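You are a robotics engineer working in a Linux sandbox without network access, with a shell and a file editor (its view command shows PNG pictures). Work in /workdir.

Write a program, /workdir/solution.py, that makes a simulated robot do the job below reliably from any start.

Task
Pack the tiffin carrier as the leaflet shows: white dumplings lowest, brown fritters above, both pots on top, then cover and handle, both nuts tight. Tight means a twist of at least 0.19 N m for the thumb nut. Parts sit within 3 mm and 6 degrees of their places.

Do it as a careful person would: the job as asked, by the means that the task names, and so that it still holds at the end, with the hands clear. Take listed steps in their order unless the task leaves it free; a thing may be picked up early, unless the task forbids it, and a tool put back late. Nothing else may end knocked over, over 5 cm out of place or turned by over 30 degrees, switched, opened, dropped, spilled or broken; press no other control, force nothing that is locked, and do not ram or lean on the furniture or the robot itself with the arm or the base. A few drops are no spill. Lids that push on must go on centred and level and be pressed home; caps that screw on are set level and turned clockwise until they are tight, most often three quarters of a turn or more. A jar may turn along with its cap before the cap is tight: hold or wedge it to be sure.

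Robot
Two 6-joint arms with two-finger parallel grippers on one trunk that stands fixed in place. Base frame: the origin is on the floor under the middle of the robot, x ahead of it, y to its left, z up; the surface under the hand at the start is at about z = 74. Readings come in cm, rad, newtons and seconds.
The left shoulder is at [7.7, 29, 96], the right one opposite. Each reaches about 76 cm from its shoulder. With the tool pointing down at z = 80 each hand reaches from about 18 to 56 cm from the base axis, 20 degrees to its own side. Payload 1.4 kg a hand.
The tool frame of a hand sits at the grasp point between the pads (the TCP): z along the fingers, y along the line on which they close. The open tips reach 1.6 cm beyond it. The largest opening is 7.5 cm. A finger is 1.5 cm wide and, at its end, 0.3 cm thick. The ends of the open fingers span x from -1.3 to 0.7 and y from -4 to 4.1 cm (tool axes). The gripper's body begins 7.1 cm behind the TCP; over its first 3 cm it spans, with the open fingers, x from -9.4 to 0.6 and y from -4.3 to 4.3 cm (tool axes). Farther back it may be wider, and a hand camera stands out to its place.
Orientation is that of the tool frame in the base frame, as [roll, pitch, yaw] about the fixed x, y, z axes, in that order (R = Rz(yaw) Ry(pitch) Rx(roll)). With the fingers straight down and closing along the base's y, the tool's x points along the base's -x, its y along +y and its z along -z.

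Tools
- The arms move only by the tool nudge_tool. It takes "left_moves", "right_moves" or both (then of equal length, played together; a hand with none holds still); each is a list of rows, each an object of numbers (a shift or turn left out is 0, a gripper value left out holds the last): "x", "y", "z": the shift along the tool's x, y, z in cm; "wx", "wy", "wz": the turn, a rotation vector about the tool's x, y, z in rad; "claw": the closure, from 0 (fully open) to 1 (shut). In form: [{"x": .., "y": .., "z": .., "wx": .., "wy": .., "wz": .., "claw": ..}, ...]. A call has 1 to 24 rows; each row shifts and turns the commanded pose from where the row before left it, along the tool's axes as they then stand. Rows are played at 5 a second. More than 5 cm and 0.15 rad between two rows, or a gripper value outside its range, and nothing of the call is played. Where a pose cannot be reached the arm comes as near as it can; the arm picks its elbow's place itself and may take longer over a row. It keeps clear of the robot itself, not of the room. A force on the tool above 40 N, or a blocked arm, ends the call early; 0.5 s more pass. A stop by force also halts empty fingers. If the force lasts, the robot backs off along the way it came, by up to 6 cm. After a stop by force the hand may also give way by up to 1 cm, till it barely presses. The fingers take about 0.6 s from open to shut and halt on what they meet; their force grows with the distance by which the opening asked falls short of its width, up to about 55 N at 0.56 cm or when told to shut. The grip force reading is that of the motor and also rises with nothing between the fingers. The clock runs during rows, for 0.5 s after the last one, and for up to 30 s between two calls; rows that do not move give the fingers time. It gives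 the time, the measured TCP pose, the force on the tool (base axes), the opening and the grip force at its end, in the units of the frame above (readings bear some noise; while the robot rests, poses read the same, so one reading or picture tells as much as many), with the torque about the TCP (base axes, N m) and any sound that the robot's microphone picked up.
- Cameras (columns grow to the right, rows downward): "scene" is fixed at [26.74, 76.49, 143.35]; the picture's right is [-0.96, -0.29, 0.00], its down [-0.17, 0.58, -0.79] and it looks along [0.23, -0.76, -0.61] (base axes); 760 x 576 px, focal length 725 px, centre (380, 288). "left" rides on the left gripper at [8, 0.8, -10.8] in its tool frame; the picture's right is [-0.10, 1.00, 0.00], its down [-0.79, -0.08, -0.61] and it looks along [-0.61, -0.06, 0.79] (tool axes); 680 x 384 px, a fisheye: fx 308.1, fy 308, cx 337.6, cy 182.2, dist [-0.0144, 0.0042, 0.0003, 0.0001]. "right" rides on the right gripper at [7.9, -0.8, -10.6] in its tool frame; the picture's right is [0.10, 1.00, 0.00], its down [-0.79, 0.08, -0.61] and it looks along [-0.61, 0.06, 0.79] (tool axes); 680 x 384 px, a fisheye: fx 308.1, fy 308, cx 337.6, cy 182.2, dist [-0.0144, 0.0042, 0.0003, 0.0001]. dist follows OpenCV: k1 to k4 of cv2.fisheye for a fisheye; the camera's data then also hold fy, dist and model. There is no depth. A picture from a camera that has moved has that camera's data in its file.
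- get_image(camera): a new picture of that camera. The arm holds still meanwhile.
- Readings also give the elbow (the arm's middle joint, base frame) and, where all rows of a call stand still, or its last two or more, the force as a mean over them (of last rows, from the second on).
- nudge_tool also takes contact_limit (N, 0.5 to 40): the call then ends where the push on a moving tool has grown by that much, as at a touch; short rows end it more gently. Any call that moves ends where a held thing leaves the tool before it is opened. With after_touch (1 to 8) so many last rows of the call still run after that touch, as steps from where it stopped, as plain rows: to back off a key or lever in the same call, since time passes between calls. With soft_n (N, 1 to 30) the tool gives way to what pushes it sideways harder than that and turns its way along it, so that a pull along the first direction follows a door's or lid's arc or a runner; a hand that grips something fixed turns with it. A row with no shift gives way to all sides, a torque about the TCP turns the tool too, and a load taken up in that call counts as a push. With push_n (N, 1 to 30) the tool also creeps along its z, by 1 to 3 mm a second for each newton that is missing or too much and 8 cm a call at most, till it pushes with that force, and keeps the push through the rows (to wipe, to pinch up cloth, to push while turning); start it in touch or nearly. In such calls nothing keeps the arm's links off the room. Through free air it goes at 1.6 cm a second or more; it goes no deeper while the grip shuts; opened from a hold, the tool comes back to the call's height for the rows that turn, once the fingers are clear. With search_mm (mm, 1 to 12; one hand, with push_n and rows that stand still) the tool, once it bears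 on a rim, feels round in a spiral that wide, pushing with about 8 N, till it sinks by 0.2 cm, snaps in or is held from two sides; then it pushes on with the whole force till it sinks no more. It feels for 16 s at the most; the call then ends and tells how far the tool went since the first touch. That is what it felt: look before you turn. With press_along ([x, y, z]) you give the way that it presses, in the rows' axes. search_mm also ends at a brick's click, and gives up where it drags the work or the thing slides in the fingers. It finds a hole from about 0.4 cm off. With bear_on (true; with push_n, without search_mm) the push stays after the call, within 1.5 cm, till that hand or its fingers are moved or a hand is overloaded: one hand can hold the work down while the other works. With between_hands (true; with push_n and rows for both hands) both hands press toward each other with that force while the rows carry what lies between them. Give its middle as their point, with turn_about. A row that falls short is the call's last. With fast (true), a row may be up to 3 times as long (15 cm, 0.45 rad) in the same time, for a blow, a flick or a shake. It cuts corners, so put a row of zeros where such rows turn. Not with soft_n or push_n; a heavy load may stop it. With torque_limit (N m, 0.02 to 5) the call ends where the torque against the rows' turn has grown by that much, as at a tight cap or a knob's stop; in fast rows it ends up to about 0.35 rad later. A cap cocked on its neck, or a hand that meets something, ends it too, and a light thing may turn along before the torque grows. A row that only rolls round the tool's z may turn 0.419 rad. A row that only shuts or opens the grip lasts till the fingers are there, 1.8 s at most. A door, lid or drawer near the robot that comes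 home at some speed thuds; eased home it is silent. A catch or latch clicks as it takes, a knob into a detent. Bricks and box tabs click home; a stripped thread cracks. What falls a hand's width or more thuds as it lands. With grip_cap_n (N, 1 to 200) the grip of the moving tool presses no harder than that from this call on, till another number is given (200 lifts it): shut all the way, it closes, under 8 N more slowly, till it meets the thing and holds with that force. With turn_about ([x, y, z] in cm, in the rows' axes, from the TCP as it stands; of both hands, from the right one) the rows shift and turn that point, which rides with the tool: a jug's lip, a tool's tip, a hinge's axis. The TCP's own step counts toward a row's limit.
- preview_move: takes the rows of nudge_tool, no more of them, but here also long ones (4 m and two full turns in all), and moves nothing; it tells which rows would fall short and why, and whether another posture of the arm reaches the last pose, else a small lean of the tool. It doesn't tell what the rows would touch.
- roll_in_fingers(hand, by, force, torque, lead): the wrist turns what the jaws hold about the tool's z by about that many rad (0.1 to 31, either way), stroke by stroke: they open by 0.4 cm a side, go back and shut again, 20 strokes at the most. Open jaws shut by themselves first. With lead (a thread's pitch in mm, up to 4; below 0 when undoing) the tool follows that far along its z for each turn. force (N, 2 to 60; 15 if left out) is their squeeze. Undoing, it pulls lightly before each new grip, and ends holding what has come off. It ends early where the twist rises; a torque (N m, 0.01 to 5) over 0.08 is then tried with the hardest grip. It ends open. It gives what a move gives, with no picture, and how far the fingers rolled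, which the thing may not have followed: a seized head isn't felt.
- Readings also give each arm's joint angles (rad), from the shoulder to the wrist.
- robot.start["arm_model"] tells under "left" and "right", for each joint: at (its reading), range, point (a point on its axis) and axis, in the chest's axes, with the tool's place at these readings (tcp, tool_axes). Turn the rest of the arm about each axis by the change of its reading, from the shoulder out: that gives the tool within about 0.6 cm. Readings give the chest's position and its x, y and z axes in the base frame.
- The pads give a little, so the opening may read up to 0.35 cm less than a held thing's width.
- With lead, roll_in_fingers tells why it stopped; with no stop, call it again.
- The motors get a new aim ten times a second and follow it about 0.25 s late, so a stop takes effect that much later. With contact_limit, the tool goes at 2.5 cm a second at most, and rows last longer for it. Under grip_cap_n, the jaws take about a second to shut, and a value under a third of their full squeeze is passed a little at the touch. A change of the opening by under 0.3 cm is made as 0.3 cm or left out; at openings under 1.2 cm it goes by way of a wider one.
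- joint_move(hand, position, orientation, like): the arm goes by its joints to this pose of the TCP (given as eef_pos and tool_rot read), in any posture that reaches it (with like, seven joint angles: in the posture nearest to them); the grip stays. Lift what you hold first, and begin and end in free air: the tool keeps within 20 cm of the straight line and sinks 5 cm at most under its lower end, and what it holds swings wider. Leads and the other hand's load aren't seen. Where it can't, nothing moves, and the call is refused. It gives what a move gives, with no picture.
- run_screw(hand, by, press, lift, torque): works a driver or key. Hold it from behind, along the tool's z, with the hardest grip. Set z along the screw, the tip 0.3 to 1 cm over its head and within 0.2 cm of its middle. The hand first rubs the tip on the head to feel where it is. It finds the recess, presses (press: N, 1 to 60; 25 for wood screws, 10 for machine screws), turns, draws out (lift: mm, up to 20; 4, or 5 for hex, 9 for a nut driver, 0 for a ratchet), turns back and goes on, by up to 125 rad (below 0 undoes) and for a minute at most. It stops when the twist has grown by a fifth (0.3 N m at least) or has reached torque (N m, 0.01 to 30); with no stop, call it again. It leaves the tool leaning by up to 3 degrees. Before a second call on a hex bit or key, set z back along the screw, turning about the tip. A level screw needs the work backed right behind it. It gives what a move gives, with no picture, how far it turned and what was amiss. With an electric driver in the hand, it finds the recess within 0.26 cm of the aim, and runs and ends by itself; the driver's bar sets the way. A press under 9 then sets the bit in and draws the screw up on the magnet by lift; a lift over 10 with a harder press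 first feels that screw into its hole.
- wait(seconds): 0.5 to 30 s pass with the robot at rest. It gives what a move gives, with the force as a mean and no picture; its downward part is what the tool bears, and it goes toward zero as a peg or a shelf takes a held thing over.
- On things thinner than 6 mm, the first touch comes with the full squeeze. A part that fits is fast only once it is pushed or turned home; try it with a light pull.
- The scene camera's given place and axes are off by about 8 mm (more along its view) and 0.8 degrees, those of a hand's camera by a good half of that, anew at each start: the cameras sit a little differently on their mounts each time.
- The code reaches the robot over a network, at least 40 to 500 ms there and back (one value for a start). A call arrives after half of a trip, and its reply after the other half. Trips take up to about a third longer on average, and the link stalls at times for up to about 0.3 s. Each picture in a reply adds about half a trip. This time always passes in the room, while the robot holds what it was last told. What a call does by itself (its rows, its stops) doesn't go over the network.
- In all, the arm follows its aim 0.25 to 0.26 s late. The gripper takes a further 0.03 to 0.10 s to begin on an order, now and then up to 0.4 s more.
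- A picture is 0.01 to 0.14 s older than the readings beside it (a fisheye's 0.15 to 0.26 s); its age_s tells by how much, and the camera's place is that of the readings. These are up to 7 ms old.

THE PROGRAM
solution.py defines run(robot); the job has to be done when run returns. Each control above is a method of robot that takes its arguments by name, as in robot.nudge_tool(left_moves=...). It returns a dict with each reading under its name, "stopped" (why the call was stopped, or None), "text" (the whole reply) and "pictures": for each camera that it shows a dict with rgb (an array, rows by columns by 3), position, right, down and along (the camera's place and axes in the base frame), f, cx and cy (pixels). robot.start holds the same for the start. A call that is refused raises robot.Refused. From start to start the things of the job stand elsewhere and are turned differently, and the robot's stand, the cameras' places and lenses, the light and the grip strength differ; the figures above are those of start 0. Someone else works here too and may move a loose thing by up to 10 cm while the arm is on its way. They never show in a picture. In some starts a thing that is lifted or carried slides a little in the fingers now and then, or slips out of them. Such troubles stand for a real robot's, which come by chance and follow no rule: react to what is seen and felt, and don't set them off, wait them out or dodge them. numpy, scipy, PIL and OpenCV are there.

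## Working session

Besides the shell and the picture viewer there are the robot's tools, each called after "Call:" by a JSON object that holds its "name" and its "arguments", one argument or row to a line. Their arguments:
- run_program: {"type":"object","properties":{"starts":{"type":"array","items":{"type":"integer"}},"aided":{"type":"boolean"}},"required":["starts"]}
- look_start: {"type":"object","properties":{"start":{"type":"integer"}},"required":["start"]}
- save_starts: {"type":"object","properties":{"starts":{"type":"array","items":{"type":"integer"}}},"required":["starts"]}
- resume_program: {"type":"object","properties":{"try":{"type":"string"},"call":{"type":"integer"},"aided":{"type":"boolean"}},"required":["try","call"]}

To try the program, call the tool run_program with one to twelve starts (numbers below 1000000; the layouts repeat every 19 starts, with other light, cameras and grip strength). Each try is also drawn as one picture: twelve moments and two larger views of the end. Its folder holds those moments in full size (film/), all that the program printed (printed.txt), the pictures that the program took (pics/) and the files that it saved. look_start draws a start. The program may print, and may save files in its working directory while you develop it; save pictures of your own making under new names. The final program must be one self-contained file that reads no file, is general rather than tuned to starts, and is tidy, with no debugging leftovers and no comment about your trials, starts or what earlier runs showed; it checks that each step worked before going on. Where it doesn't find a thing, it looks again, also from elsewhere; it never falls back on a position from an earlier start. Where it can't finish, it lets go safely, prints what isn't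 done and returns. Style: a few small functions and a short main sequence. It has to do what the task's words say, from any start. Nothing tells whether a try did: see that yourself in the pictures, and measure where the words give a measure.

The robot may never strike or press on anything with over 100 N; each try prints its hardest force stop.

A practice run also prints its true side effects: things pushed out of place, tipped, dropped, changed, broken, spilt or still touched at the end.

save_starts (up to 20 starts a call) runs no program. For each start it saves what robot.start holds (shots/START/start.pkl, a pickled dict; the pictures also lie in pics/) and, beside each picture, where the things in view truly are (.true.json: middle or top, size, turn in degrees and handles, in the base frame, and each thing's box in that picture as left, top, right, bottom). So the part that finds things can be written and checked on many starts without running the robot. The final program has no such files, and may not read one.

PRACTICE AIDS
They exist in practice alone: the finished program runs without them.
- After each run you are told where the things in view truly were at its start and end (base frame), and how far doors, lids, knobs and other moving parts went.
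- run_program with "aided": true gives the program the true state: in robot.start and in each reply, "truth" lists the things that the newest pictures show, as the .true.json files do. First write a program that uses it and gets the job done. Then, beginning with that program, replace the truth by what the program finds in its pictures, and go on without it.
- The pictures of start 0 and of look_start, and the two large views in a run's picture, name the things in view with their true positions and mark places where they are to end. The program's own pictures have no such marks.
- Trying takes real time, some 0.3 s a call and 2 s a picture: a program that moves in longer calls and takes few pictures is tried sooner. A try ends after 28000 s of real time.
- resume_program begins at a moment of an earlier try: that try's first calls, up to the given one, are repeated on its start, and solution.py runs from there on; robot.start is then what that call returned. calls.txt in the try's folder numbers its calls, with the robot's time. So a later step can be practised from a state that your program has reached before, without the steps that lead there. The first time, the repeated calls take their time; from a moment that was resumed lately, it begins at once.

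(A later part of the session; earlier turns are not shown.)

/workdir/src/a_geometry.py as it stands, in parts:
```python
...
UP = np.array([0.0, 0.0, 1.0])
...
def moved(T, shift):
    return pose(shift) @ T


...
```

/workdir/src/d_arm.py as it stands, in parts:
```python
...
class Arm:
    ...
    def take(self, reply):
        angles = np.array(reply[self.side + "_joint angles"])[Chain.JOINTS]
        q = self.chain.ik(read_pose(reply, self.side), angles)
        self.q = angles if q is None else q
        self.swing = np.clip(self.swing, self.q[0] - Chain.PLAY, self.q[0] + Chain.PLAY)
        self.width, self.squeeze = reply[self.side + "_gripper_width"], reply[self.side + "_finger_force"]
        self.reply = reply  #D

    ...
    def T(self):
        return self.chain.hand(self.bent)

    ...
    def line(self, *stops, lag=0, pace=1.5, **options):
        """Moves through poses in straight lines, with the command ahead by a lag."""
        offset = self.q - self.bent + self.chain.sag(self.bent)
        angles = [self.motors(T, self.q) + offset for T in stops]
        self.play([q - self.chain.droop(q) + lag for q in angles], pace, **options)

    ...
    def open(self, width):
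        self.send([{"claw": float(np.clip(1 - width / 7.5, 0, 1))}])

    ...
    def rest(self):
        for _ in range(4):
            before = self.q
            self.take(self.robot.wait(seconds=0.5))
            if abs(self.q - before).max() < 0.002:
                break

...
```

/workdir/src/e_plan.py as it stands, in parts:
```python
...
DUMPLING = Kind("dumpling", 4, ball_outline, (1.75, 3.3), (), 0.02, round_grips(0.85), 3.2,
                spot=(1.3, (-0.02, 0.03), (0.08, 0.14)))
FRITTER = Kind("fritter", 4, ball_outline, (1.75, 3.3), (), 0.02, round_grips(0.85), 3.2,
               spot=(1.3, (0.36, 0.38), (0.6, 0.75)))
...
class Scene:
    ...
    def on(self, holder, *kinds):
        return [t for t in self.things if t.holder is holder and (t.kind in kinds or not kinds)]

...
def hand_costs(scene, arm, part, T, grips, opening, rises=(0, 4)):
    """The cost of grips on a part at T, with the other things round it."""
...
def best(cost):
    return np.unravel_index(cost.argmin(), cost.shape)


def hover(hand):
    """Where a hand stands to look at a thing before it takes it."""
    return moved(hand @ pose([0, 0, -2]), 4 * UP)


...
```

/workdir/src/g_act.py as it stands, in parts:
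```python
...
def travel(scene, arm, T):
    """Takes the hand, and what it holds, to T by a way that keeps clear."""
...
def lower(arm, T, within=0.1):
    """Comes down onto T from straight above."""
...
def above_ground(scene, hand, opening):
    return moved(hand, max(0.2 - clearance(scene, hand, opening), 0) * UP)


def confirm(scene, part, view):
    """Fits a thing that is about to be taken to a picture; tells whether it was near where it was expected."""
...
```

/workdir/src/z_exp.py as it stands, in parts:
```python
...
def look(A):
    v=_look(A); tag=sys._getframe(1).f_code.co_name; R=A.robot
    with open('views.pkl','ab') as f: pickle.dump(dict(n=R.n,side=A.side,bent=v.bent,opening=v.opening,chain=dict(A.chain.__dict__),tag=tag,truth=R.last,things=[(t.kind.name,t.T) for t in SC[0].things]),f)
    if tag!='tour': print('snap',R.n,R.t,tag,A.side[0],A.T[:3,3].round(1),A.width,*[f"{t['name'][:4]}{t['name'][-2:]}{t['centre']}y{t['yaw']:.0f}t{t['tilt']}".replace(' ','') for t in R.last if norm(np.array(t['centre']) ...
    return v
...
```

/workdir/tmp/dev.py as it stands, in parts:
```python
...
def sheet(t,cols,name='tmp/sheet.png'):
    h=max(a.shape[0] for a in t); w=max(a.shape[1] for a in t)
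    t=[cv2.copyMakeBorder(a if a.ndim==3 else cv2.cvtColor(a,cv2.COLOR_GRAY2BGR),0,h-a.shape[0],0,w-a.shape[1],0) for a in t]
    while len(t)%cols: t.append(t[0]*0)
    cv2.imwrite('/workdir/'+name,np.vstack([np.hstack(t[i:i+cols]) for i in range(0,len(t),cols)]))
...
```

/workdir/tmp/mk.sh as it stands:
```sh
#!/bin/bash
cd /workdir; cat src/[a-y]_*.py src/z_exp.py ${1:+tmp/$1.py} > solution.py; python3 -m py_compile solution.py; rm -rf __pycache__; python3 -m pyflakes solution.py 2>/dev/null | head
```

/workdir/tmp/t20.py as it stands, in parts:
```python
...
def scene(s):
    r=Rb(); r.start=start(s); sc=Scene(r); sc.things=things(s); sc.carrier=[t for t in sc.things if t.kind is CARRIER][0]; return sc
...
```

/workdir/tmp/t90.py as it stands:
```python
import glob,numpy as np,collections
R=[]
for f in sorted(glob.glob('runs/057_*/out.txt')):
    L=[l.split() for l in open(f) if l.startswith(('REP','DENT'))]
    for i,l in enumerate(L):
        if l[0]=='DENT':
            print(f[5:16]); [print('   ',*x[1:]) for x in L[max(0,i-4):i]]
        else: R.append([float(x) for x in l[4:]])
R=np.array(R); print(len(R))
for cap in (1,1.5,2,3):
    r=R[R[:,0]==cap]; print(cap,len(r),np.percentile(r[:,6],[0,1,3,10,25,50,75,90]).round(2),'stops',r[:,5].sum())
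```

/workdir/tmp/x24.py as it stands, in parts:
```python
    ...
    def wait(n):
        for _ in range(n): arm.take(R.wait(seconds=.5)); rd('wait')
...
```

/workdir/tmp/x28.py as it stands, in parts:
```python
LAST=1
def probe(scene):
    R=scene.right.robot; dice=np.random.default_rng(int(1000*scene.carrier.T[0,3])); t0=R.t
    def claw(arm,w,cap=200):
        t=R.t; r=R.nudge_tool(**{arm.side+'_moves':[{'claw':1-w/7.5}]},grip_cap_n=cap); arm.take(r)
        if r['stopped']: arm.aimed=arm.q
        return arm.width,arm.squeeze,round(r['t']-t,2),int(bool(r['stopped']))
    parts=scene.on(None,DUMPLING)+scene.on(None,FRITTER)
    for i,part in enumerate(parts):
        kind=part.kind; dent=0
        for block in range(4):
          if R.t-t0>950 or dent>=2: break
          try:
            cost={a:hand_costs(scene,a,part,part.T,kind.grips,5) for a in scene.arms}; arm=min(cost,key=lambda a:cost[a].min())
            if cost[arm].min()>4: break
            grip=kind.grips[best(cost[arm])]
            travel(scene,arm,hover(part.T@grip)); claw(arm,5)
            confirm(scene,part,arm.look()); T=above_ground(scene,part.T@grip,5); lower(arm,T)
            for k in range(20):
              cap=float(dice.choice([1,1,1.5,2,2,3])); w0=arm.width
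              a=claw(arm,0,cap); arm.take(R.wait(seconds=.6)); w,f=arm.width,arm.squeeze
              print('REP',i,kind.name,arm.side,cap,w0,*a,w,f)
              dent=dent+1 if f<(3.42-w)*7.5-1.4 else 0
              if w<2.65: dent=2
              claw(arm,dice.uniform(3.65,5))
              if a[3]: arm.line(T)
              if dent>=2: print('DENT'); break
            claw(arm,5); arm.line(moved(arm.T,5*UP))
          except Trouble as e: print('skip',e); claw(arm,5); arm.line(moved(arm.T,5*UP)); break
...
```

```bash
cd /workdir; cat > tmp/t91.py <<'E'
import glob,numpy as np,collections
for f in sorted(glob.glob('runs/057_*/out.txt')):
    B=collections.defaultdict(list)
    for l in open(f):
        if l.startswith('REP'):
            l=l.split(); B[tuple(l[1:4])].append([float(x) for x in l[4:]])
    for k,r in B.items():
        r=np.array(r); r=r[:max(len(r)-3,3)]; s=r[(r[:,7]<5)&(r[:,6]>2.8)]
        if len(s)<4: continue
        c=s[:,6]+s[:,7]/7.5
        print(f[5:16],*k,len(r),'contact',np.percentile(c,[10,50,90]).round(2),'first5',c[:5].round(2))
E
python3 tmp/t91.py
```

```text
057_start38 0 dumpling right 77 contact [3.27 3.37 3.46] first5 [3.43 3.38 3.45 3.56 3.44]
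057_start38 1 dumpling right 25 contact [3.38 3.43 3.47] first5 [3.47 3.42 3.42 3.37 3.44]
057_start38 2 dumpling right 20 contact [3.36 3.43 3.49] first5 [3.31 3.49 3.38 3.39 3.48]
057_start38 3 dumpling right 31 contact [3.35 3.43 3.48] first5 [3.43 3.5  3.42 3.31 3.44]
057_start38 4 fritter right 17 contact [3.36 3.42 3.48] first5 [3.42 3.36 3.39 3.46 3.37]
057_start40 0 dumpling right 71 contact [3.31 3.38 3.45] first5 [3.45 3.39 3.44 3.46 3.31]
057_start40 3 dumpling left 77 contact [3.35 3.42 3.47] first5 [3.42 3.46 3.39 3.46 3.41]
057_start40 4 fritter left 38 contact [3.29 3.39 3.48] first5 [3.46 3.48 3.41 3.36 3.35]
057_start40 5 fritter right 17 contact [3.35 3.42 3.48] first5 [3.4  3.48 3.44 3.34 3.41]
057_start41 0 dumpling right 26 contact [3.22 3.26 3.28] first5 [3.27 3.23 3.27 3.28 3.28]
057_start41 1 dumpling right 5 contact [3.42 3.46 3.5 ] first5 [3.49 3.41 3.5  3.42]
057_start41 2 dumpling right 77 contact [3.34 3.4  3.47] first5 [3.32 3.38 3.38 3.41 3.44]
057_start41 3 dumpling left 20 contact [3.44 3.49 3.57] first5 [3.57 3.51 3.51 3.44 3.4 ]
057_start41 4 fritter left 9 contact [3.34 3.42 3.46] first5 [3.46 3.37 3.42 3.39 3.43]
057_start41 5 fritter right 8 contact [3.27 3.32 3.4 ] first5 [3.27 3.42 3.27 3.33 3.26]
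057_start41 7 fritter left 17 contact [3.39 3.46 3.49] first5 [3.54 3.49 3.42 3.45 3.39]
057_start44 0 dumpling right 77 contact [3.37 3.43 3.48] first5 [3.35 3.39 3.37 3.39 3.48]
057_start44 1 dumpling right 9 contact [3.36 3.39 3.42] first5 [3.37 3.4  3.4  3.38 3.39]
057_start44 2 dumpling right 33 contact [3.34 3.39 3.48] first5 [3.39 3.41 3.46 3.34 3.39]
057_start44 4 fritter right 57 contact [3.33 3.41 3.47] first5 [3.02 3.33 3.4  3.34 3.43]
057_start46 3 dumpling right 20 contact [3.24 3.31 3.45] first5 [3.49 3.4  3.51 3.38 3.36]
057_start46 4 fritter right 63 contact [3.37 3.43 3.49] first5 [3.38 3.45 3.46 3.44 3.37]
057_start46 5 fritter right 77 contact [3.37 3.43 3.48] first5 [3.34 3.42 3.5  3.43 3.48]
057_start46 6 fritter right 17 contact [3.35 3.44 3.51] first5 [3.41 3.51 3.44 3.42 3.46]
057_start47 0 dumpling right 16 contact [3.36 3.41 3.47] first5 [3.4  3.39 3.42 3.39 3.42]
057_start47 1 dumpling right 77 contact [3.26 3.37 3.47] first5 [3.36 3.47 3.42 3.48 3.41]
057_start47 2 dumpling right 77 contact [3.36 3.43 3.5 ] first5 [3.37 3.45 3.49 3.39 3.52]
057_start47 3 dumpling left 57 contact [3.38 3.44 3.49] first5 [3.38 3.42 3.51 3.47 3.46]
```

```bash
cd /workdir; cat > tmp/x29.py <<'E'
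RESUME='052_start51/ck1.pkl'; LAST=1
def probe(scene):
    arm=scene.right; R=arm.robot; dice=np.random.default_rng(1)
    def claw(w,cap=200):
        t=arm.reply['t']; r=R.nudge_tool(right_moves=[{'claw':1-w/7.5}],grip_cap_n=cap); arm.take(r)
        if r['stopped']: arm.aimed=arm.q
        return f"{arm.width}/{arm.squeeze}({r['t']-t:.1f}){'S' if r['stopped'] else ''}"
    methods={'A 3.5 cap1 3.2':[(3.5,),(3.2,1)],'B 3.5 cap1 3.3':[(3.5,),(3.3,1)],'D cap1 3.1':[(3.1,1)],'E 3.5 3.33':[(3.5,),(3.33,)],'G 3.5 cap1 3.1':[(3.5,),(3.1,1)]}
    parts=scene.on(None,DUMPLING)[:3]+scene.on(None,FRITTER)[:3]; part=None
    for name,m in methods.items():
        if part is None:
            part=parts.pop(0); kind=part.kind; print('BALL',kind.name,part.T[:3,3])
            grip=kind.grips[best(hand_costs(scene,arm,part,part.T,kind.grips,5))]
            travel(scene,arm,hover(part.T@grip)); claw(5); arm.rest()
            confirm(scene,part,arm.look()); T=above_ground(scene,part.T@grip,5); lower(arm,T)
        out=[]
        for k in range(14):
            s=','.join(claw(*a) for a in m); w=arm.width; arm.take(R.wait(seconds=2))
            out.append(s+(f'>{arm.width}/{arm.squeeze}' if abs(w-arm.width)>.03 else f'>{arm.squeeze}'))
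            dent=arm.width<3.25 and arm.squeeze<0.4
            claw(dice.uniform(4.2,5))
            if 'S' in s: arm.line(T)
            if dent: part=None; out.append('DENT'); arm.line(moved(arm.T,5*UP)); break
        print('RES',name,*out,sep='\n     ')
    arm.line(moved(arm.T,5*UP))
PROBE=probe
E
bash tmp/mk.sh x29
```

```text
(no output)
```

Call:
{"name": "resume_program", "arguments": {
  "try": "052_start51",
  "call": 107,
  "aided": true
}}

```text
start 51: the program ran to its end; ended at 546 s after 269 calls; force stops 0; side effects: carrier dumpling broken; picture: runs/058_start51/film.png
truly, at the start (base frame, cm): tiffin carrier middle [54.5, -7.7, 82.5], turned -90.0 degrees; four-well tier middle [58.1, 31.0, 77.5], turned -50.0 degrees; rice dumpling middle [38.9, 7.4, 76.4], turned 12.0 degrees; rice dumpling middle [39.5, 1.9, 76.4], turned 163.0 degrees; rice dumpling middle [38.4, -8.6, 76.4], turned -21.0 degrees; rice dumpling middle [38.7, -14.2, 76.4], turned -90.0 degrees; four-well tier middle [38.1, 31.0, 77.5], turned -93.0 degrees; unniyappam fritter middle [31.2, 5.1, 76.4], turned 92.0 degrees; unniyappam fritter middle [32.3, -1.4, 76.4], turned -90.0 degrees; unniyappam fritter middle [29.3, -8.1, 76.4], turned 123.0 degrees; unniyappam fritter middle [31.1, -14.4, 76.4], turned 165.0 degrees; two-well tier middle [54.0, -43.2, 77.5], turned -82.0 degrees; chutney pot middle [60.9, 9.6, 76.5], turned -91.0 degrees; chutney pot middle [33.1, 17.9, 77.0], turned -96.0 degrees; carrier cover middle [33.5, -37.9, 76.4], turned 179.0 degrees; carrying handle middle [49.7, -24.2, 78.0], turned -3.0 degrees
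truly, at the end (base frame, cm): tiffin carrier middle [54.5, -7.7, 82.5], turned -90.0 degrees; four-well tier middle [58.1, 31.0, 77.5], turned -50.0 degrees; rice dumpling middle [38.9, 7.4, 76.4], turned 12.0 degrees; rice dumpling middle [39.6, 1.9, 76.4], turned 164.0 degrees; rice dumpling middle [38.3, -8.6, 76.4], turned -21.0 degrees; rice dumpling middle [38.6, -14.1, 76.4], turned -89.0 degrees; four-well tier middle [38.1, 31.0, 77.5], turned -93.0 degrees; unniyappam fritter middle [31.2, 5.1, 76.4], turned 92.0 degrees; unniyappam fritter middle [32.3, -1.4, 76.4], turned -90.0 degrees; unniyappam fritter middle [29.3, -8.1, 76.4], turned 123.0 degrees; unniyappam fritter middle [31.1, -14.4, 76.4], turned 165.0 degrees; two-well tier middle [54.0, -43.2, 77.5], turned -82.0 degrees; chutney pot middle [60.9, 9.6, 76.5], turned -91.0 degrees; chutney pot middle [33.1, 17.9, 77.0], turned -96.0 degrees; carrier cover middle [33.5, -37.9, 76.4], turned 179.0 degrees; carrying handle middle [49.7, -24.2, 78.0], turned -3.0 degrees
0 troubles; The carrier is packed.
```

```bash
cd /workdir; grep -h -E "^(BALL|RES|     )" runs/058_start51/out.txt | cut -c1-200
```

```text
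BALL dumpling [ 38.55 -13.56  74.68]
RES
     A 3.5 cap1 3.2
     3.51/0.1(1.2),3.01/2.5(1.0)S>3.04/2.9
     3.55/0.0(0.8),3.19/2.1(1.0)S>1.8
     3.47/0.5(1.0),3.11/2.4(1.0)>2.0
     3.53/0.2(5.6),3.02/2.7(0.9)S>3.2
     3.55/0.2(1.0),3.17/2.2(1.1)S>1.9
     3.46/0.2(0.8),3.04/2.8(1.3)S>2.6
     3.46/0.3(1.1),3.2/1.4(1.4)S>1.6
     3.53/0.1(1.4),3.13/1.8(1.2)S>2.3
     3.55/0.1(0.9),3.1/2.2(1.7)S>1.9
     3.49/0.4(0.8),3.13/1.6(0.9)S>2.2
     3.55/0.1(0.8),3.02/2.4(0.9)S>3.0
     3.53/0.6(5.6),3.06/2.8(1.3)>2.8
     3.47/0.0(1.0),3.1/1.4(0.8)>2.2
     3.51/0.1(0.8),3.2/0.1(1.7)S>0.0
     DENT
BALL dumpling [38.16 -8.03 74.72]
RES
     B 3.5 cap1 3.3
     3.51/0.1(0.9),3.13/1.4(1.0)>1.9
     3.55/0.0(0.9),3.17/1.5(0.8)>2.0
     3.47/0.2(1.0),3.31/0.0(1.9)S>0.0
     3.53/0.0(1.0),3.13/1.6(0.8)>0.8
     3.53/0.0(1.0),3.13/0.8(1.3)>0.3
     DENT
BALL dumpling [39.32  2.47 74.69]
RES
     D cap1 3.1
     3.13/5.4(1.8)>3.08/2.7
     3.19/10.3(1.3)>3.04/2.7
     3.26/0.9(1.7)>0.7
     3.11/3.1(1.4)>2.4
     3.31/0.7(1.6)>1.1
     3.26/1.8(2.0)>1.5
     3.2/8.6(1.7)>3.1/2.8
     3.22/1.8(1.6)>0.7
     3.35/0.7(1.6)>0.8
     3.15/5.4(1.4)>3.08/2.7
     3.29/1.4(1.4)>1.1
     3.22/0.8(1.9)>1.3
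     3.35/1.0(1.5)>0.8
     3.35/0.7(1.4)>0.9
RES
     E 3.5 3.33
     3.46/0.2(1.0),3.35/0.1(1.3)>0.0
     3.55/0.0(1.0),3.26/0.6(1.3)>0.1
     3.55/0.0(1.0),3.26/0.3(0.8)>0.0
     3.46/0.1(1.0),3.46/0.0(0.8)>0.0
     3.46/0.1(1.0),3.46/0.0(0.8)>0.1
     3.46/0.0(1.0),3.46/0.0(0.8)>0.1
     3.46/0.1(0.8),3.46/0.1(0.8)>0.1
     3.46/0.0(1.2),3.46/0.1(0.8)>0.0
     3.46/0.0(1.0),3.46/0.0(0.8)>0.0
     3.46/0.1(1.0),3.46/0.0(0.8)>0.0
     3.46/0.1(1.0),3.46/0.1(0.8)>0.1
     3.46/0.0(1.0),3.46/0.0(0.8)>0.0
     3.46/0.1(1.0),3.46/0.0(0.8)>0.1
     3.46/0.0(1.0),3.46/0.1(0.8)>0.0
RES
     G 3.5 cap1 3.1
     3.46/0.0(0.8),3.08/1.0(1.3)>0.9
     3.47/0.1(1.0),3.19/0.9(0.8)>3.13/0.4
     3.53/0.1(1.0),3.13/0.2(1.0)>0.4
     3.55/0.0(0.8),3.15/0.4(0.8)>0.5
     3.55/0.1(0.8),2.81/2.5(1.3)S>3.11/0.5
     3.53/0.1(1.0),3.13/0.6(1.0)>0.6
     3.53/0.1(1.0),3.13/0.1(0.9)>0.2
     DENT
```

```bash
cd /workdir; python3 - <<'E'
s=open('tmp/x28.py').read()
s=s.replace("cap=float(dice.choice([1,1,1.5,2,2,3])); w0=arm.width","cap=float(dice.choice([3.1,3.0,2.9])); w0=arm.width")
s=s.replace("a=claw(arm,0,cap); arm.take(R.wait(seconds=.6))","a=claw(arm,cap,1); arm.take(R.wait(seconds=.6))")
s=s.replace("dice.uniform(3.65,5)","dice.uniform(4.1,5)").replace("R.t-t0>950","R.t-t0>750")
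open('tmp/x30.py','w').write(s)
E
bash tmp/mk.sh x30
```

```text
(no output)
```

Call:
{"name": "run_program", "arguments": {
  "starts": [38,40,41,44,46,47],
  "aided": true
}}

```text
start 38: the program ran to its end; ended at 996 s after 637 calls; force stops 0; side effects: carrier dumpling broken; picture: runs/059_start38/film.png
truly, at the start (base frame, cm): tiffin carrier middle [65.3, -10.2, 82.5], turned -83.0 degrees; four-well tier middle [70.2, 28.3, 77.4], turned -128.0 degrees; rice dumpling middle [50.7, 2.0, 76.4], turned 171.0 degrees; rice dumpling middle [48.7, -6.4, 76.4], turned -90.0 degrees; rice dumpling middle [51.7, -13.1, 76.4], turned 3.0 degrees; rice dumpling middle [48.7, -19.2, 76.4], turned -90.0 degrees; four-well tier middle [46.2, 24.5, 77.5], turned -86.0 degrees; unniyappam fritter middle [39.7, 1.5, 76.4], turned 55.0 degrees; unniyappam fritter middle [42.3, -6.4, 76.4], turned -90.0 degrees; unniyappam fritter middle [42.3, -12.8, 76.4], turned -90.0 degrees; unniyappam fritter middle [39.7, -18.2, 76.4], turned 85.0 degrees; two-well tier middle [67.1, -50.5, 77.5], turned -131.0 degrees; chutney pot middle [68.8, 9.4, 77.0], turned -74.0 degrees; chutney pot middle [58.3, 5.4, 76.5], turned -28.0 degrees; carrier cover middle [42.8, -45.3, 76.4], turned 105.0 degrees; carrying handle middle [60.1, -30.3, 78.0], turned 0.0 degrees
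truly, at the end (base frame, cm): tiffin carrier middle [65.3, -10.2, 82.5], turned -83.0 degrees; four-well tier middle [70.2, 28.3, 77.4], turned -128.0 degrees; rice dumpling middle [51.1, 1.9, 76.4], turned 169.0 degrees; rice dumpling middle [48.7, -6.3, 76.4], turned -90.0 degrees; rice dumpling middle [51.7, -13.1, 76.4], turned 3.0 degrees; rice dumpling middle [48.6, -18.8, 76.4], turned -90.0 degrees; four-well tier middle [46.2, 24.5, 77.5], turned -86.0 degrees; unniyappam fritter middle [39.7, 1.6, 76.4], turned 55.0 degrees; unniyappam fritter middle [42.3, -6.3, 76.4], turned -90.0 degrees; unniyappam fritter middle [42.3, -12.7, 76.4], turned -90.0 degrees; unniyappam fritter middle [39.7, -18.2, 76.4], turned 85.0 degrees; two-well tier middle [67.1, -50.5, 77.5], turned -131.0 degrees; chutney pot middle [68.8, 9.4, 77.0], turned -74.0 degrees; chutney pot middle [58.3, 5.4, 76.5], turned -28.0 degrees; carrier cover middle [42.8, -45.3, 76.4], turned 105.0 degrees; carrying handle middle [60.1, -30.3, 78.0], turned 0.0 degrees
0 troubles; The carrier is packed.

start 40: the program ran to its end; ended at 953 s after 765 calls; force stops 0; side effects: carrier dumpling broken; carrier dumpling broken; carrier dumpling broken; carrier fritter broken; picture: runs/059_start40/film.png
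truly, at the start (base frame, cm): tiffin carrier middle [51.5, 3.7, 82.5], turned -89.0 degrees; four-well tier middle [55.8, 38.1, 77.5], turned -16.0 degrees; rice dumpling middle [38.4, 10.7, 76.4], turned 112.0 degrees; rice dumpling middle [39.2, 5.2, 76.4], turned 174.0 degrees; rice dumpling middle [36.5, -0.7, 76.4], turned 146.0 degrees; rice dumpling middle [37.0, -7.6, 76.4], turned 95.0 degrees; four-well tier middle [35.6, 35.6, 77.5], turned -92.0 degrees; unniyappam fritter middle [29.0, 6.7, 76.4], turned 84.0 degrees; unniyappam fritter middle [31.0, 1.7, 76.4], turned -89.0 degrees; unniyappam fritter middle [29.3, -4.0, 76.4], turned 35.0 degrees; unniyappam fritter middle [31.3, -11.1, 76.4], turned -89.0 degrees; two-well tier middle [59.5, -42.1, 77.5], turned -122.0 degrees; chutney pot middle [55.5, 24.6, 77.0], turned 7.0 degrees; chutney pot middle [45.4, 20.1, 77.0], turned -92.0 degrees; carrier cover middle [32.5, -41.0, 76.4], turned 141.0 degrees; carrying handle middle [46.9, -18.5, 78.0], turned -27.0 degrees
truly, at the end (base frame, cm): tiffin carrier middle [51.5, 3.7, 82.5], turned -89.0 degrees; four-well tier middle [55.8, 38.1, 77.5], turned -16.0 degrees; rice dumpling middle [38.4, 10.5, 76.4], turned 112.0 degrees; rice dumpling middle [39.2, 5.4, 76.4], turned 175.0 degrees; rice dumpling middle [36.5, -0.7, 76.4], turned 147.0 degrees; rice dumpling middle [36.8, -7.2, 76.4], turned 90.0 degrees; four-well tier middle [35.6, 35.6, 77.5], turned -92.0 degrees; unniyappam fritter middle [29.0, 6.7, 76.4], turned 84.0 degrees; unniyappam fritter middle [31.0, 1.7, 76.4], turned -89.0 degrees; unniyappam fritter middle [29.3, -4.0, 76.4], turned 35.0 degrees; unniyappam fritter middle [31.3, -11.1, 76.4], turned -88.0 degrees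; two-well tier middle [59.5, -42.1, 77.5], turned -122.0 degrees; chutney pot middle [55.5, 24.6, 77.0], turned 7.0 degrees; chutney pot middle [45.4, 20.1, 77.0], turned -92.0 degrees; carrier cover middle [32.5, -41.0, 76.4], turned 141.0 degrees; carrying handle middle [46.9, -18.5, 78.0], turned -27.0 degrees
0 troubles; The carrier is packed.

start 41: the program ran to its end; ended at 1056 s after 717 calls; force stops 0; side effects: carrier dumpling broken; carrier dumpling broken; carrier dumpling broken; carrier dumpling broken; carrier fritter broken; carrier fritter broken; picture: runs/059_start41/film.png
truly, at the start (base frame, cm): tiffin carrier middle [51.1, -13.9, 82.5], turned -92.0 degrees; four-well tier middle [53.1, 23.3, 77.5], turned -50.0 degrees; rice dumpling middle [31.9, 1.3, 75.7], turned 169.0 degrees; rice dumpling middle [31.8, -11.2, 76.4], turned -104.0 degrees; rice dumpling middle [33.7, -17.8, 76.4], turned -90.0 degrees; rice dumpling middle [32.1, -26.4, 76.4], turned 148.0 degrees; four-well tier middle [28.1, 27.8, 77.5], turned -147.0 degrees; unniyappam fritter middle [26.0, -3.1, 76.4], turned -63.0 degrees; unniyappam fritter middle [24.3, -11.1, 76.4], turned -54.0 degrees; unniyappam fritter middle [25.2, -20.4, 76.4], turned -144.0 degrees; unniyappam fritter middle [24.8, -30.5, 75.6], turned -20.0 degrees; two-well tier middle [47.3, -51.6, 77.5], turned -92.0 degrees; chutney pot middle [35.0, 12.2, 77.0], turned -73.0 degrees; chutney pot middle [38.9, 4.1, 77.0], turned 168.0 degrees; carrier cover middle [30.9, -50.9, 76.4], turned -92.0 degrees; carrying handle middle [44.7, -36.2, 78.0], turned -2.0 degrees
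truly, at the end (base frame, cm): tiffin carrier middle [51.1, -13.9, 82.5], turned -92.0 degrees; four-well tier middle [53.1, 23.3, 77.5], turned -50.0 degrees; rice dumpling middle [31.7, 1.2, 75.7], turned 169.0 degrees; rice dumpling middle [31.7, -11.1, 76.4], turned -104.0 degrees; rice dumpling middle [33.9, -18.2, 76.4], turned -86.0 degrees; rice dumpling middle [32.2, -26.3, 76.4], turned 146.0 degrees; four-well tier middle [28.1, 27.8, 77.5], turned -147.0 degrees; unniyappam fritter middle [26.2, -3.2, 76.4], turned -63.0 degrees; unniyappam fritter middle [21.3, -10.5, 75.6], turned -128.0 degrees; unniyappam fritter middle [25.2, -20.4, 76.4], turned -144.0 degrees; unniyappam fritter middle [24.8, -30.4, 75.6], turned -19.0 degrees; two-well tier middle [47.3, -51.6, 77.5], turned -92.0 degrees; chutney pot middle [35.0, 12.2, 77.0], turned -73.0 degrees; chutney pot middle [38.9, 4.1, 77.0], turned 168.0 degrees; carrier cover middle [30.9, -50.9, 76.4], turned -92.0 degrees; carrying handle middle [44.7, -36.2, 78.0], turned -2.0 degrees
0 troubles; The carrier is packed.

start 44: the program ran to its end; ended at 1058 s after 721 calls; force stops 0; side effects: carrier dumpling broken; carrier dumpling broken; picture: runs/059_start44/film.png
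truly, at the start (base frame, cm): tiffin carrier middle [65.0, -6.9, 82.5], turned -84.0 degrees; four-well tier middle [68.6, 31.2, 77.5], turned -118.0 degrees; rice dumpling middle [52.1, 4.6, 76.4], turned 78.0 degrees; rice dumpling middle [52.1, -1.8, 76.4], turned -111.0 degrees; rice dumpling middle [50.2, -10.8, 76.4], turned -94.0 degrees; rice dumpling middle [50.5, -18.0, 76.4], turned -94.0 degrees; four-well tier middle [42.2, 33.1, 77.5], turned -99.0 degrees; unniyappam fritter middle [45.5, 1.6, 76.4], turned -94.0 degrees; unniyappam fritter middle [45.0, -4.7, 76.4], turned -94.0 degrees; unniyappam fritter middle [44.6, -11.1, 76.4], turned -94.0 degrees; unniyappam fritter middle [44.1, -17.5, 76.4], turned -94.0 degrees; two-well tier middle [66.1, -51.2, 77.5], turned -6.0 degrees; chutney pot middle [70.9, 15.2, 77.0], turned 178.0 degrees; chutney pot middle [60.3, 12.0, 77.0], turned -116.0 degrees; carrier cover middle [44.4, -51.6, 76.4], turned 163.0 degrees; carrying handle middle [55.5, -31.4, 78.0], turned 155.0 degrees
truly, at the end (base frame, cm): tiffin carrier middle [65.0, -6.9, 82.5], turned -84.0 degrees; four-well tier middle [68.6, 31.2, 77.5], turned -118.0 degrees; rice dumpling middle [52.0, 4.5, 76.4], turned 78.0 degrees; rice dumpling middle [51.8, -1.7, 76.4], turned -111.0 degrees; rice dumpling middle [50.1, -10.7, 76.4], turned -95.0 degrees; rice dumpling middle [50.6, -17.8, 76.4], turned -92.0 degrees; four-well tier middle [42.2, 33.1, 77.5], turned -99.0 degrees; unniyappam fritter middle [45.5, 1.6, 76.4], turned -94.0 degrees; unniyappam fritter middle [45.1, -4.7, 76.4], turned -94.0 degrees; unniyappam fritter middle [44.6, -11.1, 76.4], turned -94.0 degrees; unniyappam fritter middle [44.1, -17.5, 76.4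], turned -94.0 degrees; two-well tier middle [66.1, -51.2, 77.5], turned -6.0 degrees; chutney pot middle [70.9, 15.2, 77.0], turned 178.0 degrees; chutney pot middle [60.3, 12.0, 77.0], turned -116.0 degrees; carrier cover middle [44.4, -51.6, 76.4], turned 163.0 degrees; carrying handle middle [55.5, -31.4, 78.0], turned 155.0 degrees
0 troubles; The carrier is packed.

start 46: the program ran to its end; ended at 990 s after 739 calls; force stops 0; side effects: carrier dumpling broken; carrier dumpling broken; carrier dumpling broken; carrier fritter broken; picture: runs/059_start46/film.png
truly, at the start (base frame, cm): tiffin carrier middle [66.6, -10.8, 82.5], turned -87.0 degrees; four-well tier middle [73.8, 24.1, 77.4], turned 68.0 degrees; rice dumpling middle [52.4, -2.2, 76.4], turned -159.0 degrees; rice dumpling middle [53.1, -11.9, 76.4], turned -88.0 degrees; rice dumpling middle [53.4, -18.3, 76.4], turned -88.0 degrees; rice dumpling middle [53.7, -24.7, 76.4], turned -88.0 degrees; four-well tier middle [45.6, 29.9, 77.5], turned -101.0 degrees; unniyappam fritter middle [46.4, -5.7, 76.4], turned -88.0 degrees; unniyappam fritter middle [46.7, -12.1, 76.4], turned -88.0 degrees; unniyappam fritter middle [44.3, -20.1, 76.4], turned -173.0 degrees; unniyappam fritter middle [46.0, -27.7, 76.4], turned -134.0 degrees; two-well tier middle [71.1, -55.0, 77.5], turned 22.0 degrees; chutney pot middle [72.3, 7.5, 77.0], turned 80.0 degrees; chutney pot middle [52.4, 13.6, 77.0], turned 37.0 degrees; carrier cover middle [50.4, -52.3, 76.4], turned -86.0 degrees; carrying handle middle [50.9, -37.9, 78.0], turned -178.0 degrees
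truly, at the end (base frame, cm): tiffin carrier middle [66.6, -10.8, 82.5], turned -87.0 degrees; four-well tier middle [73.8, 24.1, 77.4], turned 68.0 degrees; rice dumpling middle [52.4, -2.2, 76.4], turned -160.0 degrees; rice dumpling middle [53.1, -11.8, 76.4], turned -89.0 degrees; rice dumpling middle [53.3, -18.1, 76.4], turned -86.0 degrees; rice dumpling middle [53.7, -24.1, 76.4], turned -91.0 degrees; four-well tier middle [45.6, 29.9, 77.5], turned -101.0 degrees; unniyappam fritter middle [46.5, -5.7, 76.4], turned -87.0 degrees; unniyappam fritter middle [46.9, -12.2, 76.4], turned -89.0 degrees; unniyappam fritter middle [44.3, -20.1, 76.4], turned -173.0 degrees; unniyappam fritter middle [46.0, -27.7, 76.4], turned -134.0 degrees; two-well tier middle [71.1, -55.0, 77.5], turned 22.0 degrees; chutney pot middle [72.3, 7.5, 77.0], turned 80.0 degrees; chutney pot middle [52.4, 13.6, 77.0], turned 37.0 degrees; carrier cover middle [50.4, -52.3, 76.4], turned -86.0 degrees; carrying handle middle [50.9, -37.9, 78.0], turned -178.0 degrees
0 troubles; The carrier is packed.

start 47: the program ran to its end; ended at 1001 s after 795 calls; force stops 0; side effects: carrier dumpling broken; carrier dumpling broken; carrier dumpling broken; picture: runs/059_start47/film.png
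truly, at the start (base frame, cm): tiffin carrier middle [58.5, -13.5, 82.5], turned -100.0 degrees; four-well tier middle [63.7, 33.1, 77.5], turned -110.0 degrees; rice dumpling middle [43.7, 7.0, 75.7], turned 92.0 degrees; rice dumpling middle [43.6, -5.6, 76.4], turned -119.0 degrees; rice dumpling middle [42.4, -12.7, 76.4], turned -19.0 degrees; rice dumpling middle [45.0, -20.9, 76.4], turned -140.0 degrees; four-well tier middle [40.8, 27.1, 77.5], turned -87.0 degrees; unniyappam fritter middle [35.8, -0.1, 76.4], turned -168.0 degrees; unniyappam fritter middle [34.8, -5.9, 76.4], turned -178.0 degrees; unniyappam fritter middle [36.5, -15.1, 76.4], turned -88.0 degrees; unniyappam fritter middle [36.6, -21.5, 76.4], turned -88.0 degrees; two-well tier middle [59.8, -46.5, 77.5], turned 66.0 degrees; chutney pot middle [64.9, 12.8, 77.0], turned 108.0 degrees; chutney pot middle [52.7, 14.4, 77.0], turned -100.0 degrees; carrier cover middle [36.6, -52.4, 76.4], turned -87.0 degrees; carrying handle middle [56.1, -28.9, 78.0], turned -1.0 degrees
truly, at the end (base frame, cm): tiffin carrier middle [58.5, -13.5, 82.5], turned -100.0 degrees; four-well tier middle [63.7, 33.1, 77.5], turned -110.0 degrees; rice dumpling middle [43.4, 6.8, 75.6], turned 91.0 degrees; rice dumpling middle [43.4, -5.5, 76.4], turned -120.0 degrees; rice dumpling middle [42.4, -12.7, 76.4], turned -19.0 degrees; rice dumpling middle [45.2, -20.8, 76.4], turned -136.0 degrees; four-well tier middle [40.8, 27.1, 77.5], turned -87.0 degrees; unniyappam fritter middle [35.8, -0.1, 76.4], turned -168.0 degrees; unniyappam fritter middle [34.8, -5.9, 76.4], turned -178.0 degrees; unniyappam fritter middle [36.5, -15.1, 76.4], turned -88.0 degrees; unniyappam fritter middle [36.6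, -21.5, 76.4], turned -88.0 degrees; two-well tier middle [59.8, -46.5, 77.5], turned 66.0 degrees; chutney pot middle [64.9, 12.8, 77.0], turned 108.0 degrees; chutney pot middle [52.7, 14.4, 77.0], turned -100.0 degrees; carrier cover middle [36.6, -52.4, 76.4], turned -87.0 degrees; carrying handle middle [56.1, -28.9, 78.0], turned -1.0 degrees
0 troubles; The carrier is packed.
```

```bash
cd /workdir; sed -i 's/057_/059_/; s/(1,1.5,2,3)/(3.1,3.0,2.9)/' tmp/t90.py; python3 tmp/t90.py; grep -h REP runs/059_*/out.txt | awk '$10==1 || $11<2.8 || $7<2.8'
```

```text
059_start40
    1 dumpling left 3.1 4.69 3.04 2.0 2.1 1 3.04 2.7
    1 dumpling left 2.9 4.24 3.34 0.2 1.4 0 2.72 42.1
    1 dumpling left 3.0 4.2 3.0 0.0 1.2 0 3.0 0.0
    1 dumpling left 3.0 4.6 3.0 0.1 1.5 0 3.0 0.0
059_start40
    1 dumpling left 3.0 4.6 3.0 0.1 1.5 0 3.0 0.0
   
    2 dumpling left 2.9 5.0 3.12 5.4 1.9 0 3.06 2.1
    2 dumpling left 3.1 4.35 3.36 0.7 1.4 0 2.41 16.3
059_start40
    3 dumpling left 2.9 4.35 2.96 3.1 2.0 0 2.98 3.2
    3 dumpling left 3.1 4.79 3.14 3.1 1.6 0 3.12 1.8
    3 dumpling left 3.1 5.02 3.44 0.1 1.8 0 3.08 0.1
    3 dumpling left 3.1 4.16 2.89 1.4 1.2 0 2.89 0.5
059_start40
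    4 fritter right 3.0 4.98 3.38 0.8 1.9 0 3.04 2.9
    4 fritter right 2.9 4.45 3.17 6.5 1.4 0 3.1 1.7
    4 fritter right 3.1 5.0 3.4 0.9 1.8 0 3.14 0.0
    4 fritter right 3.1 4.33 3.06 1.1 1.3 0 3.04 0.0
059_start41
    0 dumpling right 2.9 5.0 3.25 1.6 1.8 0 3.25 1.1
    0 dumpling right 2.9 4.95 3.35 1.0 2.0 0 3.35 0.6
    0 dumpling right 3.1 4.15 3.08 0.4 2.6 1 3.08 0.3
    0 dumpling right 3.1 4.67 2.98 4.5 1.6 0 2.92 1.0
059_start41
    1 dumpling right 2.9 4.83 3.35 1.2 2.0 0 3.35 0.8
    1 dumpling right 2.9 4.15 3.25 9.4 1.3 0 3.09 2.5
    1 dumpling right 3.1 4.61 3.42 0.2 1.6 0 3.08 0.6
    1 dumpling right 3.1 4.96 3.08 0.3 2.2 0 3.08 0.6
059_start41
    2 dumpling right 3.1 4.73 3.16 6.5 1.8 0 3.08 3.0
    2 dumpling right 3.1 4.78 3.2 5.1 2.0 0 3.13 2.3
    2 dumpling right 3.1 4.42 3.06 0.2 2.8 1 3.06 0.9
    2 dumpling right 2.9 4.45 2.89 1.3 2.1 1 2.89 1.2
059_start41
    3 dumpling left 2.9 5.03 3.45 0.9 1.9 0 3.03 3.9
    3 dumpling left 3.0 4.91 3.43 0.8 2.0 0 3.08 5.7
    3 dumpling left 3.1 5.02 3.43 0.0 2.0 0 3.13 0.1
    3 dumpling left 2.9 4.93 3.04 1.0 2.2 0 3.04 0.4
059_start41
    4 fritter right 2.9 4.27 3.3 1.5 1.5 0 3.28 1.4
    4 fritter right 3.1 4.49 3.18 3.9 1.9 0 3.13 2.1
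    4 fritter right 3.1 4.93 3.43 0.4 2.0 0 3.09 0.1
    4 fritter right 2.9 4.79 2.92 1.2 2.0 0 2.92 1.1
059_start41
    5 fritter left 2.9 5.03 3.16 5.7 1.9 0 3.09 2.1
    5 fritter left 3.1 4.51 3.21 1.3 1.6 0 3.21 1.1
    5 fritter left 3.0 4.52 3.35 0.6 1.6 0 3.01 0.0
    5 fritter left 3.1 4.83 3.04 0.8 1.7 0 3.03 0.4
059_start41
    6 fritter left 2.9 4.51 3.28 7.8 1.6 0 3.16 2.5
    6 fritter left 3.1 4.17 3.06 15.4 2.0 0 3.01 5.8
    6 fritter left 3.0 4.23 2.96 0.8 1.8 1 2.96 1.3
    6 fritter left 2.9 4.95 3.06 0.8 2.2 0 2.96 1.0
059_start44
    0 dumpling right 3.1 4.58 3.29 0.9 1.8 0 3.29 1.0
    0 dumpling right 2.9 4.79 3.22 1.1 2.0 0 3.22 0.9
    0 dumpling right 3.0 4.9 3.33 0.4 2.0 0 2.97 0.0
    0 dumpling right 3.1 4.38 3.08 0.0 1.6 0 3.08 0.1
059_start44
    2 dumpling right 3.0 4.09 3.04 2.7 1.9 0 3.04 2.4
    2 dumpling right 2.9 4.65 2.94 5.5 2.4 0 2.9 4.2
    2 dumpling right 3.0 4.41 3.04 0.0 3.1 1 3.04 0.2
    2 dumpling right 2.9 4.83 2.94 0.7 2.0 0 2.94 0.3
059_start46
    1 dumpling right 2.9 4.83 3.36 0.6 1.8 0 2.9 3.4
    1 dumpling right 3.1 5.04 3.22 8.9 1.8 0 3.08 1.4
    1 dumpling right 3.1 4.38 3.39 0.6 1.5 0 3.08 0.1
    1 dumpling right 3.1 4.48 3.01 1.1 1.6 0 3.01 0.8
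059_start46
    2 dumpling right 2.9 4.69 3.39 0.9 1.6 0 3.04 2.5
    2 dumpling right 3.1 4.65 3.18 5.9 1.7 0 3.11 2.1
    2 dumpling right 3.1 4.69 3.39 0.2 1.7 0 3.11 0.1
    2 dumpling right 3.1 4.2 2.94 2.3 1.4 0 2.94 1.4
059_start46
   
    3 dumpling right 3.0 5.04 3.18 6.6 1.9 0 3.08 2.8
    3 dumpling right 3.1 4.38 3.11 0.4 2.2 1 3.11 0.0
    3 dumpling right 3.1 4.34 3.15 0.1 1.2 0 3.15 0.0
059_start46
    4 fritter right 3.1 4.51 3.25 1.6 1.5 0 3.25 1.2
    4 fritter right 3.1 4.13 3.22 8.1 1.3 0 3.11 2.6
    4 fritter right 3.1 4.69 3.04 0.0 2.8 1 3.04 0.6
    4 fritter right 3.0 4.27 2.97 0.5 1.5 0 2.97 0.9
059_start47
    1 dumpling right 3.1 4.39 3.12 1.4 1.4 0 3.11 0.9
    1 dumpling right 3.0 4.41 3.14 1.3 1.5 0 3.14 1.3
    1 dumpling right 2.9 4.53 3.25 0.4 1.6 0 2.93 0.9
    1 dumpling right 3.0 4.74 2.86 1.7 1.8 0 2.86 0.8
059_start47
    2 dumpling right 3.1 4.24 3.35 1.4 1.2 0 3.35 1.0
    2 dumpling right 3.1 4.75 3.22 9.3 1.5 0 3.09 2.0
    2 dumpling right 3.1 4.39 3.12 0.0 2.6 1 3.12 0.1
    2 dumpling right 3.1 4.42 3.14 0.3 1.4 0 3.14 0.5
950
3.1 342 [2.41 2.9  2.94 3.03 3.09 3.22 3.3  3.35] stops 23.0
3.0 309 [2.76 2.89 2.92 2.96 3.08 3.25 3.31 3.36] stops 12.0
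2.9 299 [2.72 2.89 2.9  2.94 3.08 3.25 3.3  3.35] stops 1.0
REP 0 dumpling right 3.1 4.69 2.92 3.7 2.9 1 2.92 3.8
REP 0 dumpling right 3.1 4.73 2.96 2.9 2.5 1 2.96 3.3
REP 1 dumpling right 3.1 4.73 3.06 2.4 2.4 1 3.06 2.2
REP 0 dumpling right 3.1 4.12 2.94 3.4 1.9 1 2.94 4.1
REP 1 dumpling left 3.1 4.69 3.04 2.0 2.1 1 3.04 2.7
REP 1 dumpling left 2.9 4.24 3.34 0.2 1.4 0 2.72 42.1
REP 2 dumpling left 3.1 4.35 3.36 0.7 1.4 0 2.41 16.3
REP 3 dumpling left 3.0 5.0 2.94 3.7 2.6 1 2.94 3.7
REP 4 fritter right 3.1 4.94 2.96 2.9 2.5 1 2.96 3.4
REP 4 fritter right 3.1 4.43 2.96 3.4 2.2 1 2.96 3.1
REP 0 dumpling right 3.1 4.15 3.08 0.4 2.6 1 3.08 0.3
REP 1 dumpling right 3.0 4.67 2.92 3.6 2.6 1 2.92 4.1
REP 1 dumpling right 3.1 4.37 2.92 3.7 2.2 1 2.92 3.7
REP 2 dumpling right 3.1 4.42 3.06 0.2 2.8 1 3.06 0.9
REP 2 dumpling right 2.9 4.45 2.89 1.3 2.1 1 2.89 1.2
REP 6 fritter left 3.0 4.23 2.96 0.8 1.8 1 2.96 1.3
REP 0 dumpling right 3.0 4.34 2.97 2.9 2.2 1 2.97 2.8
REP 0 dumpling right 3.1 4.62 3.18 1.3 2.5 1 3.18 1.4
REP 1 dumpling right 3.1 4.09 2.83 4.7 2.2 1 3.18 1.8
REP 1 dumpling right 3.1 5.0 2.94 5.0 3.2 1 2.94 4.6
REP 1 dumpling right 3.0 4.69 2.94 3.5 2.6 1 2.94 4.4
REP 2 dumpling right 3.0 4.41 3.04 0.0 3.1 1 3.04 0.2
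REP 3 dumpling left 3.1 4.9 3.08 2.6 2.5 1 3.08 3.1
REP 0 dumpling right 3.0 4.38 2.9 3.6 2.3 1 2.94 4.4
REP 0 dumpling right 3.1 4.69 2.94 3.4 2.5 1 2.94 4.4
REP 1 dumpling right 3.0 4.65 3.39 0.7 1.7 0 2.76 6.3
REP 3 dumpling right 3.1 4.38 3.11 0.4 2.2 1 3.11 0.0
REP 4 fritter right 3.1 4.3 2.94 3.6 2.3 1 2.94 3.9
REP 4 fritter right 3.0 4.62 2.94 3.4 2.5 1 2.94 3.6
REP 4 fritter right 3.1 4.69 3.04 0.0 2.8 1 3.04 0.6
REP 0 dumpling right 3.0 4.69 2.92 3.3 2.5 1 2.92 3.4
REP 0 dumpling right 3.1 4.42 3.07 2.6 1.9 1 3.07 2.5
REP 0 dumpling right 3.1 4.33 2.96 3.5 2.1 1 2.96 3.2
REP 0 dumpling right 3.1 4.9 3.05 2.4 2.4 1 3.06 2.8
REP 1 dumpling right 3.0 4.37 2.9 4.0 2.3 1 2.9 4.8
REP 1 dumpling right 3.0 4.85 2.85 3.1 2.9 1 2.85 3.6
REP 2 dumpling right 3.1 4.39 3.12 0.0 2.6 1 3.12 0.1
REP 3 dumpling left 3.0 4.86 2.94 4.5 2.6 1 2.95 4.5
REP 3 dumpling left 3.1 4.97 3.09 2.8 2.7 1 3.09 3.1
```

```bash
cd /workdir; cat > tmp/t92.py <<'E'
import glob,numpy as np,collections,cv2
img=np.full((1300,1500,3),255,np.uint8)
for panel,(run,sel) in enumerate((('057',(1,1.5)),('059',(3.1,3.0,2.9)))):
  X=lambda w:int((w-3.55)/1.6*1450+30); Y=lambda w:int(panel*650+ (3.5-w)/1.1*620+10)
  for w in np.arange(3.6,5.2,.1): cv2.line(img,(X(w),Y(3.5)),(X(w),Y(2.4)),(220,220,220)); cv2.putText(img,f'{w:.1f}',(X(w)-10,Y(2.4)+12),0,.4,(0,0,0))
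  for w in np.arange(2.4,3.51,.1): cv2.line(img,(30,Y(w)),(1490,Y(w)),(220,220,220)); cv2.putText(img,f'{w:.1f}',(0,Y(w)+4),0,.4,(0,0,0))
  for f in sorted(glob.glob(f'runs/{run}_*/out.txt')):
    L=[l.split() for l in open(f) if l.startswith('REP')]
    prev=None; bad=False
    for l in L:
        cap,w0,w1,f1,t,s,w2,f2=map(float,l[4:])
        if l[1]!=prev: bad=False; prev=l[1]
        if bad: continue
        dent=f2<(3.42-w2)*7.5-1.3 or w2<2.68
        if dent: bad=True
        if cap not in sel: continue
        c=(0,0,255) if dent else (0,160,0) if abs(w1-w2)<.03 else (255,0,0) if f1>2 else (0,150,255)
        j=np.random.uniform(-.008,.008,2)
        cv2.circle(img,(X(w0+j[0]),Y(w2+j[1])),3+2*dent,c,-1)
        if dent or (f1<2 and abs(w1-w2)>.03): cv2.line(img,(X(w0+j[0]),Y(w1)),(X(w0+j[0]),Y(w2)),c)
cv2.imwrite('tmp/sheet.png',img)
E
python3 tmp/t92.py
```

```text
(no output)
```

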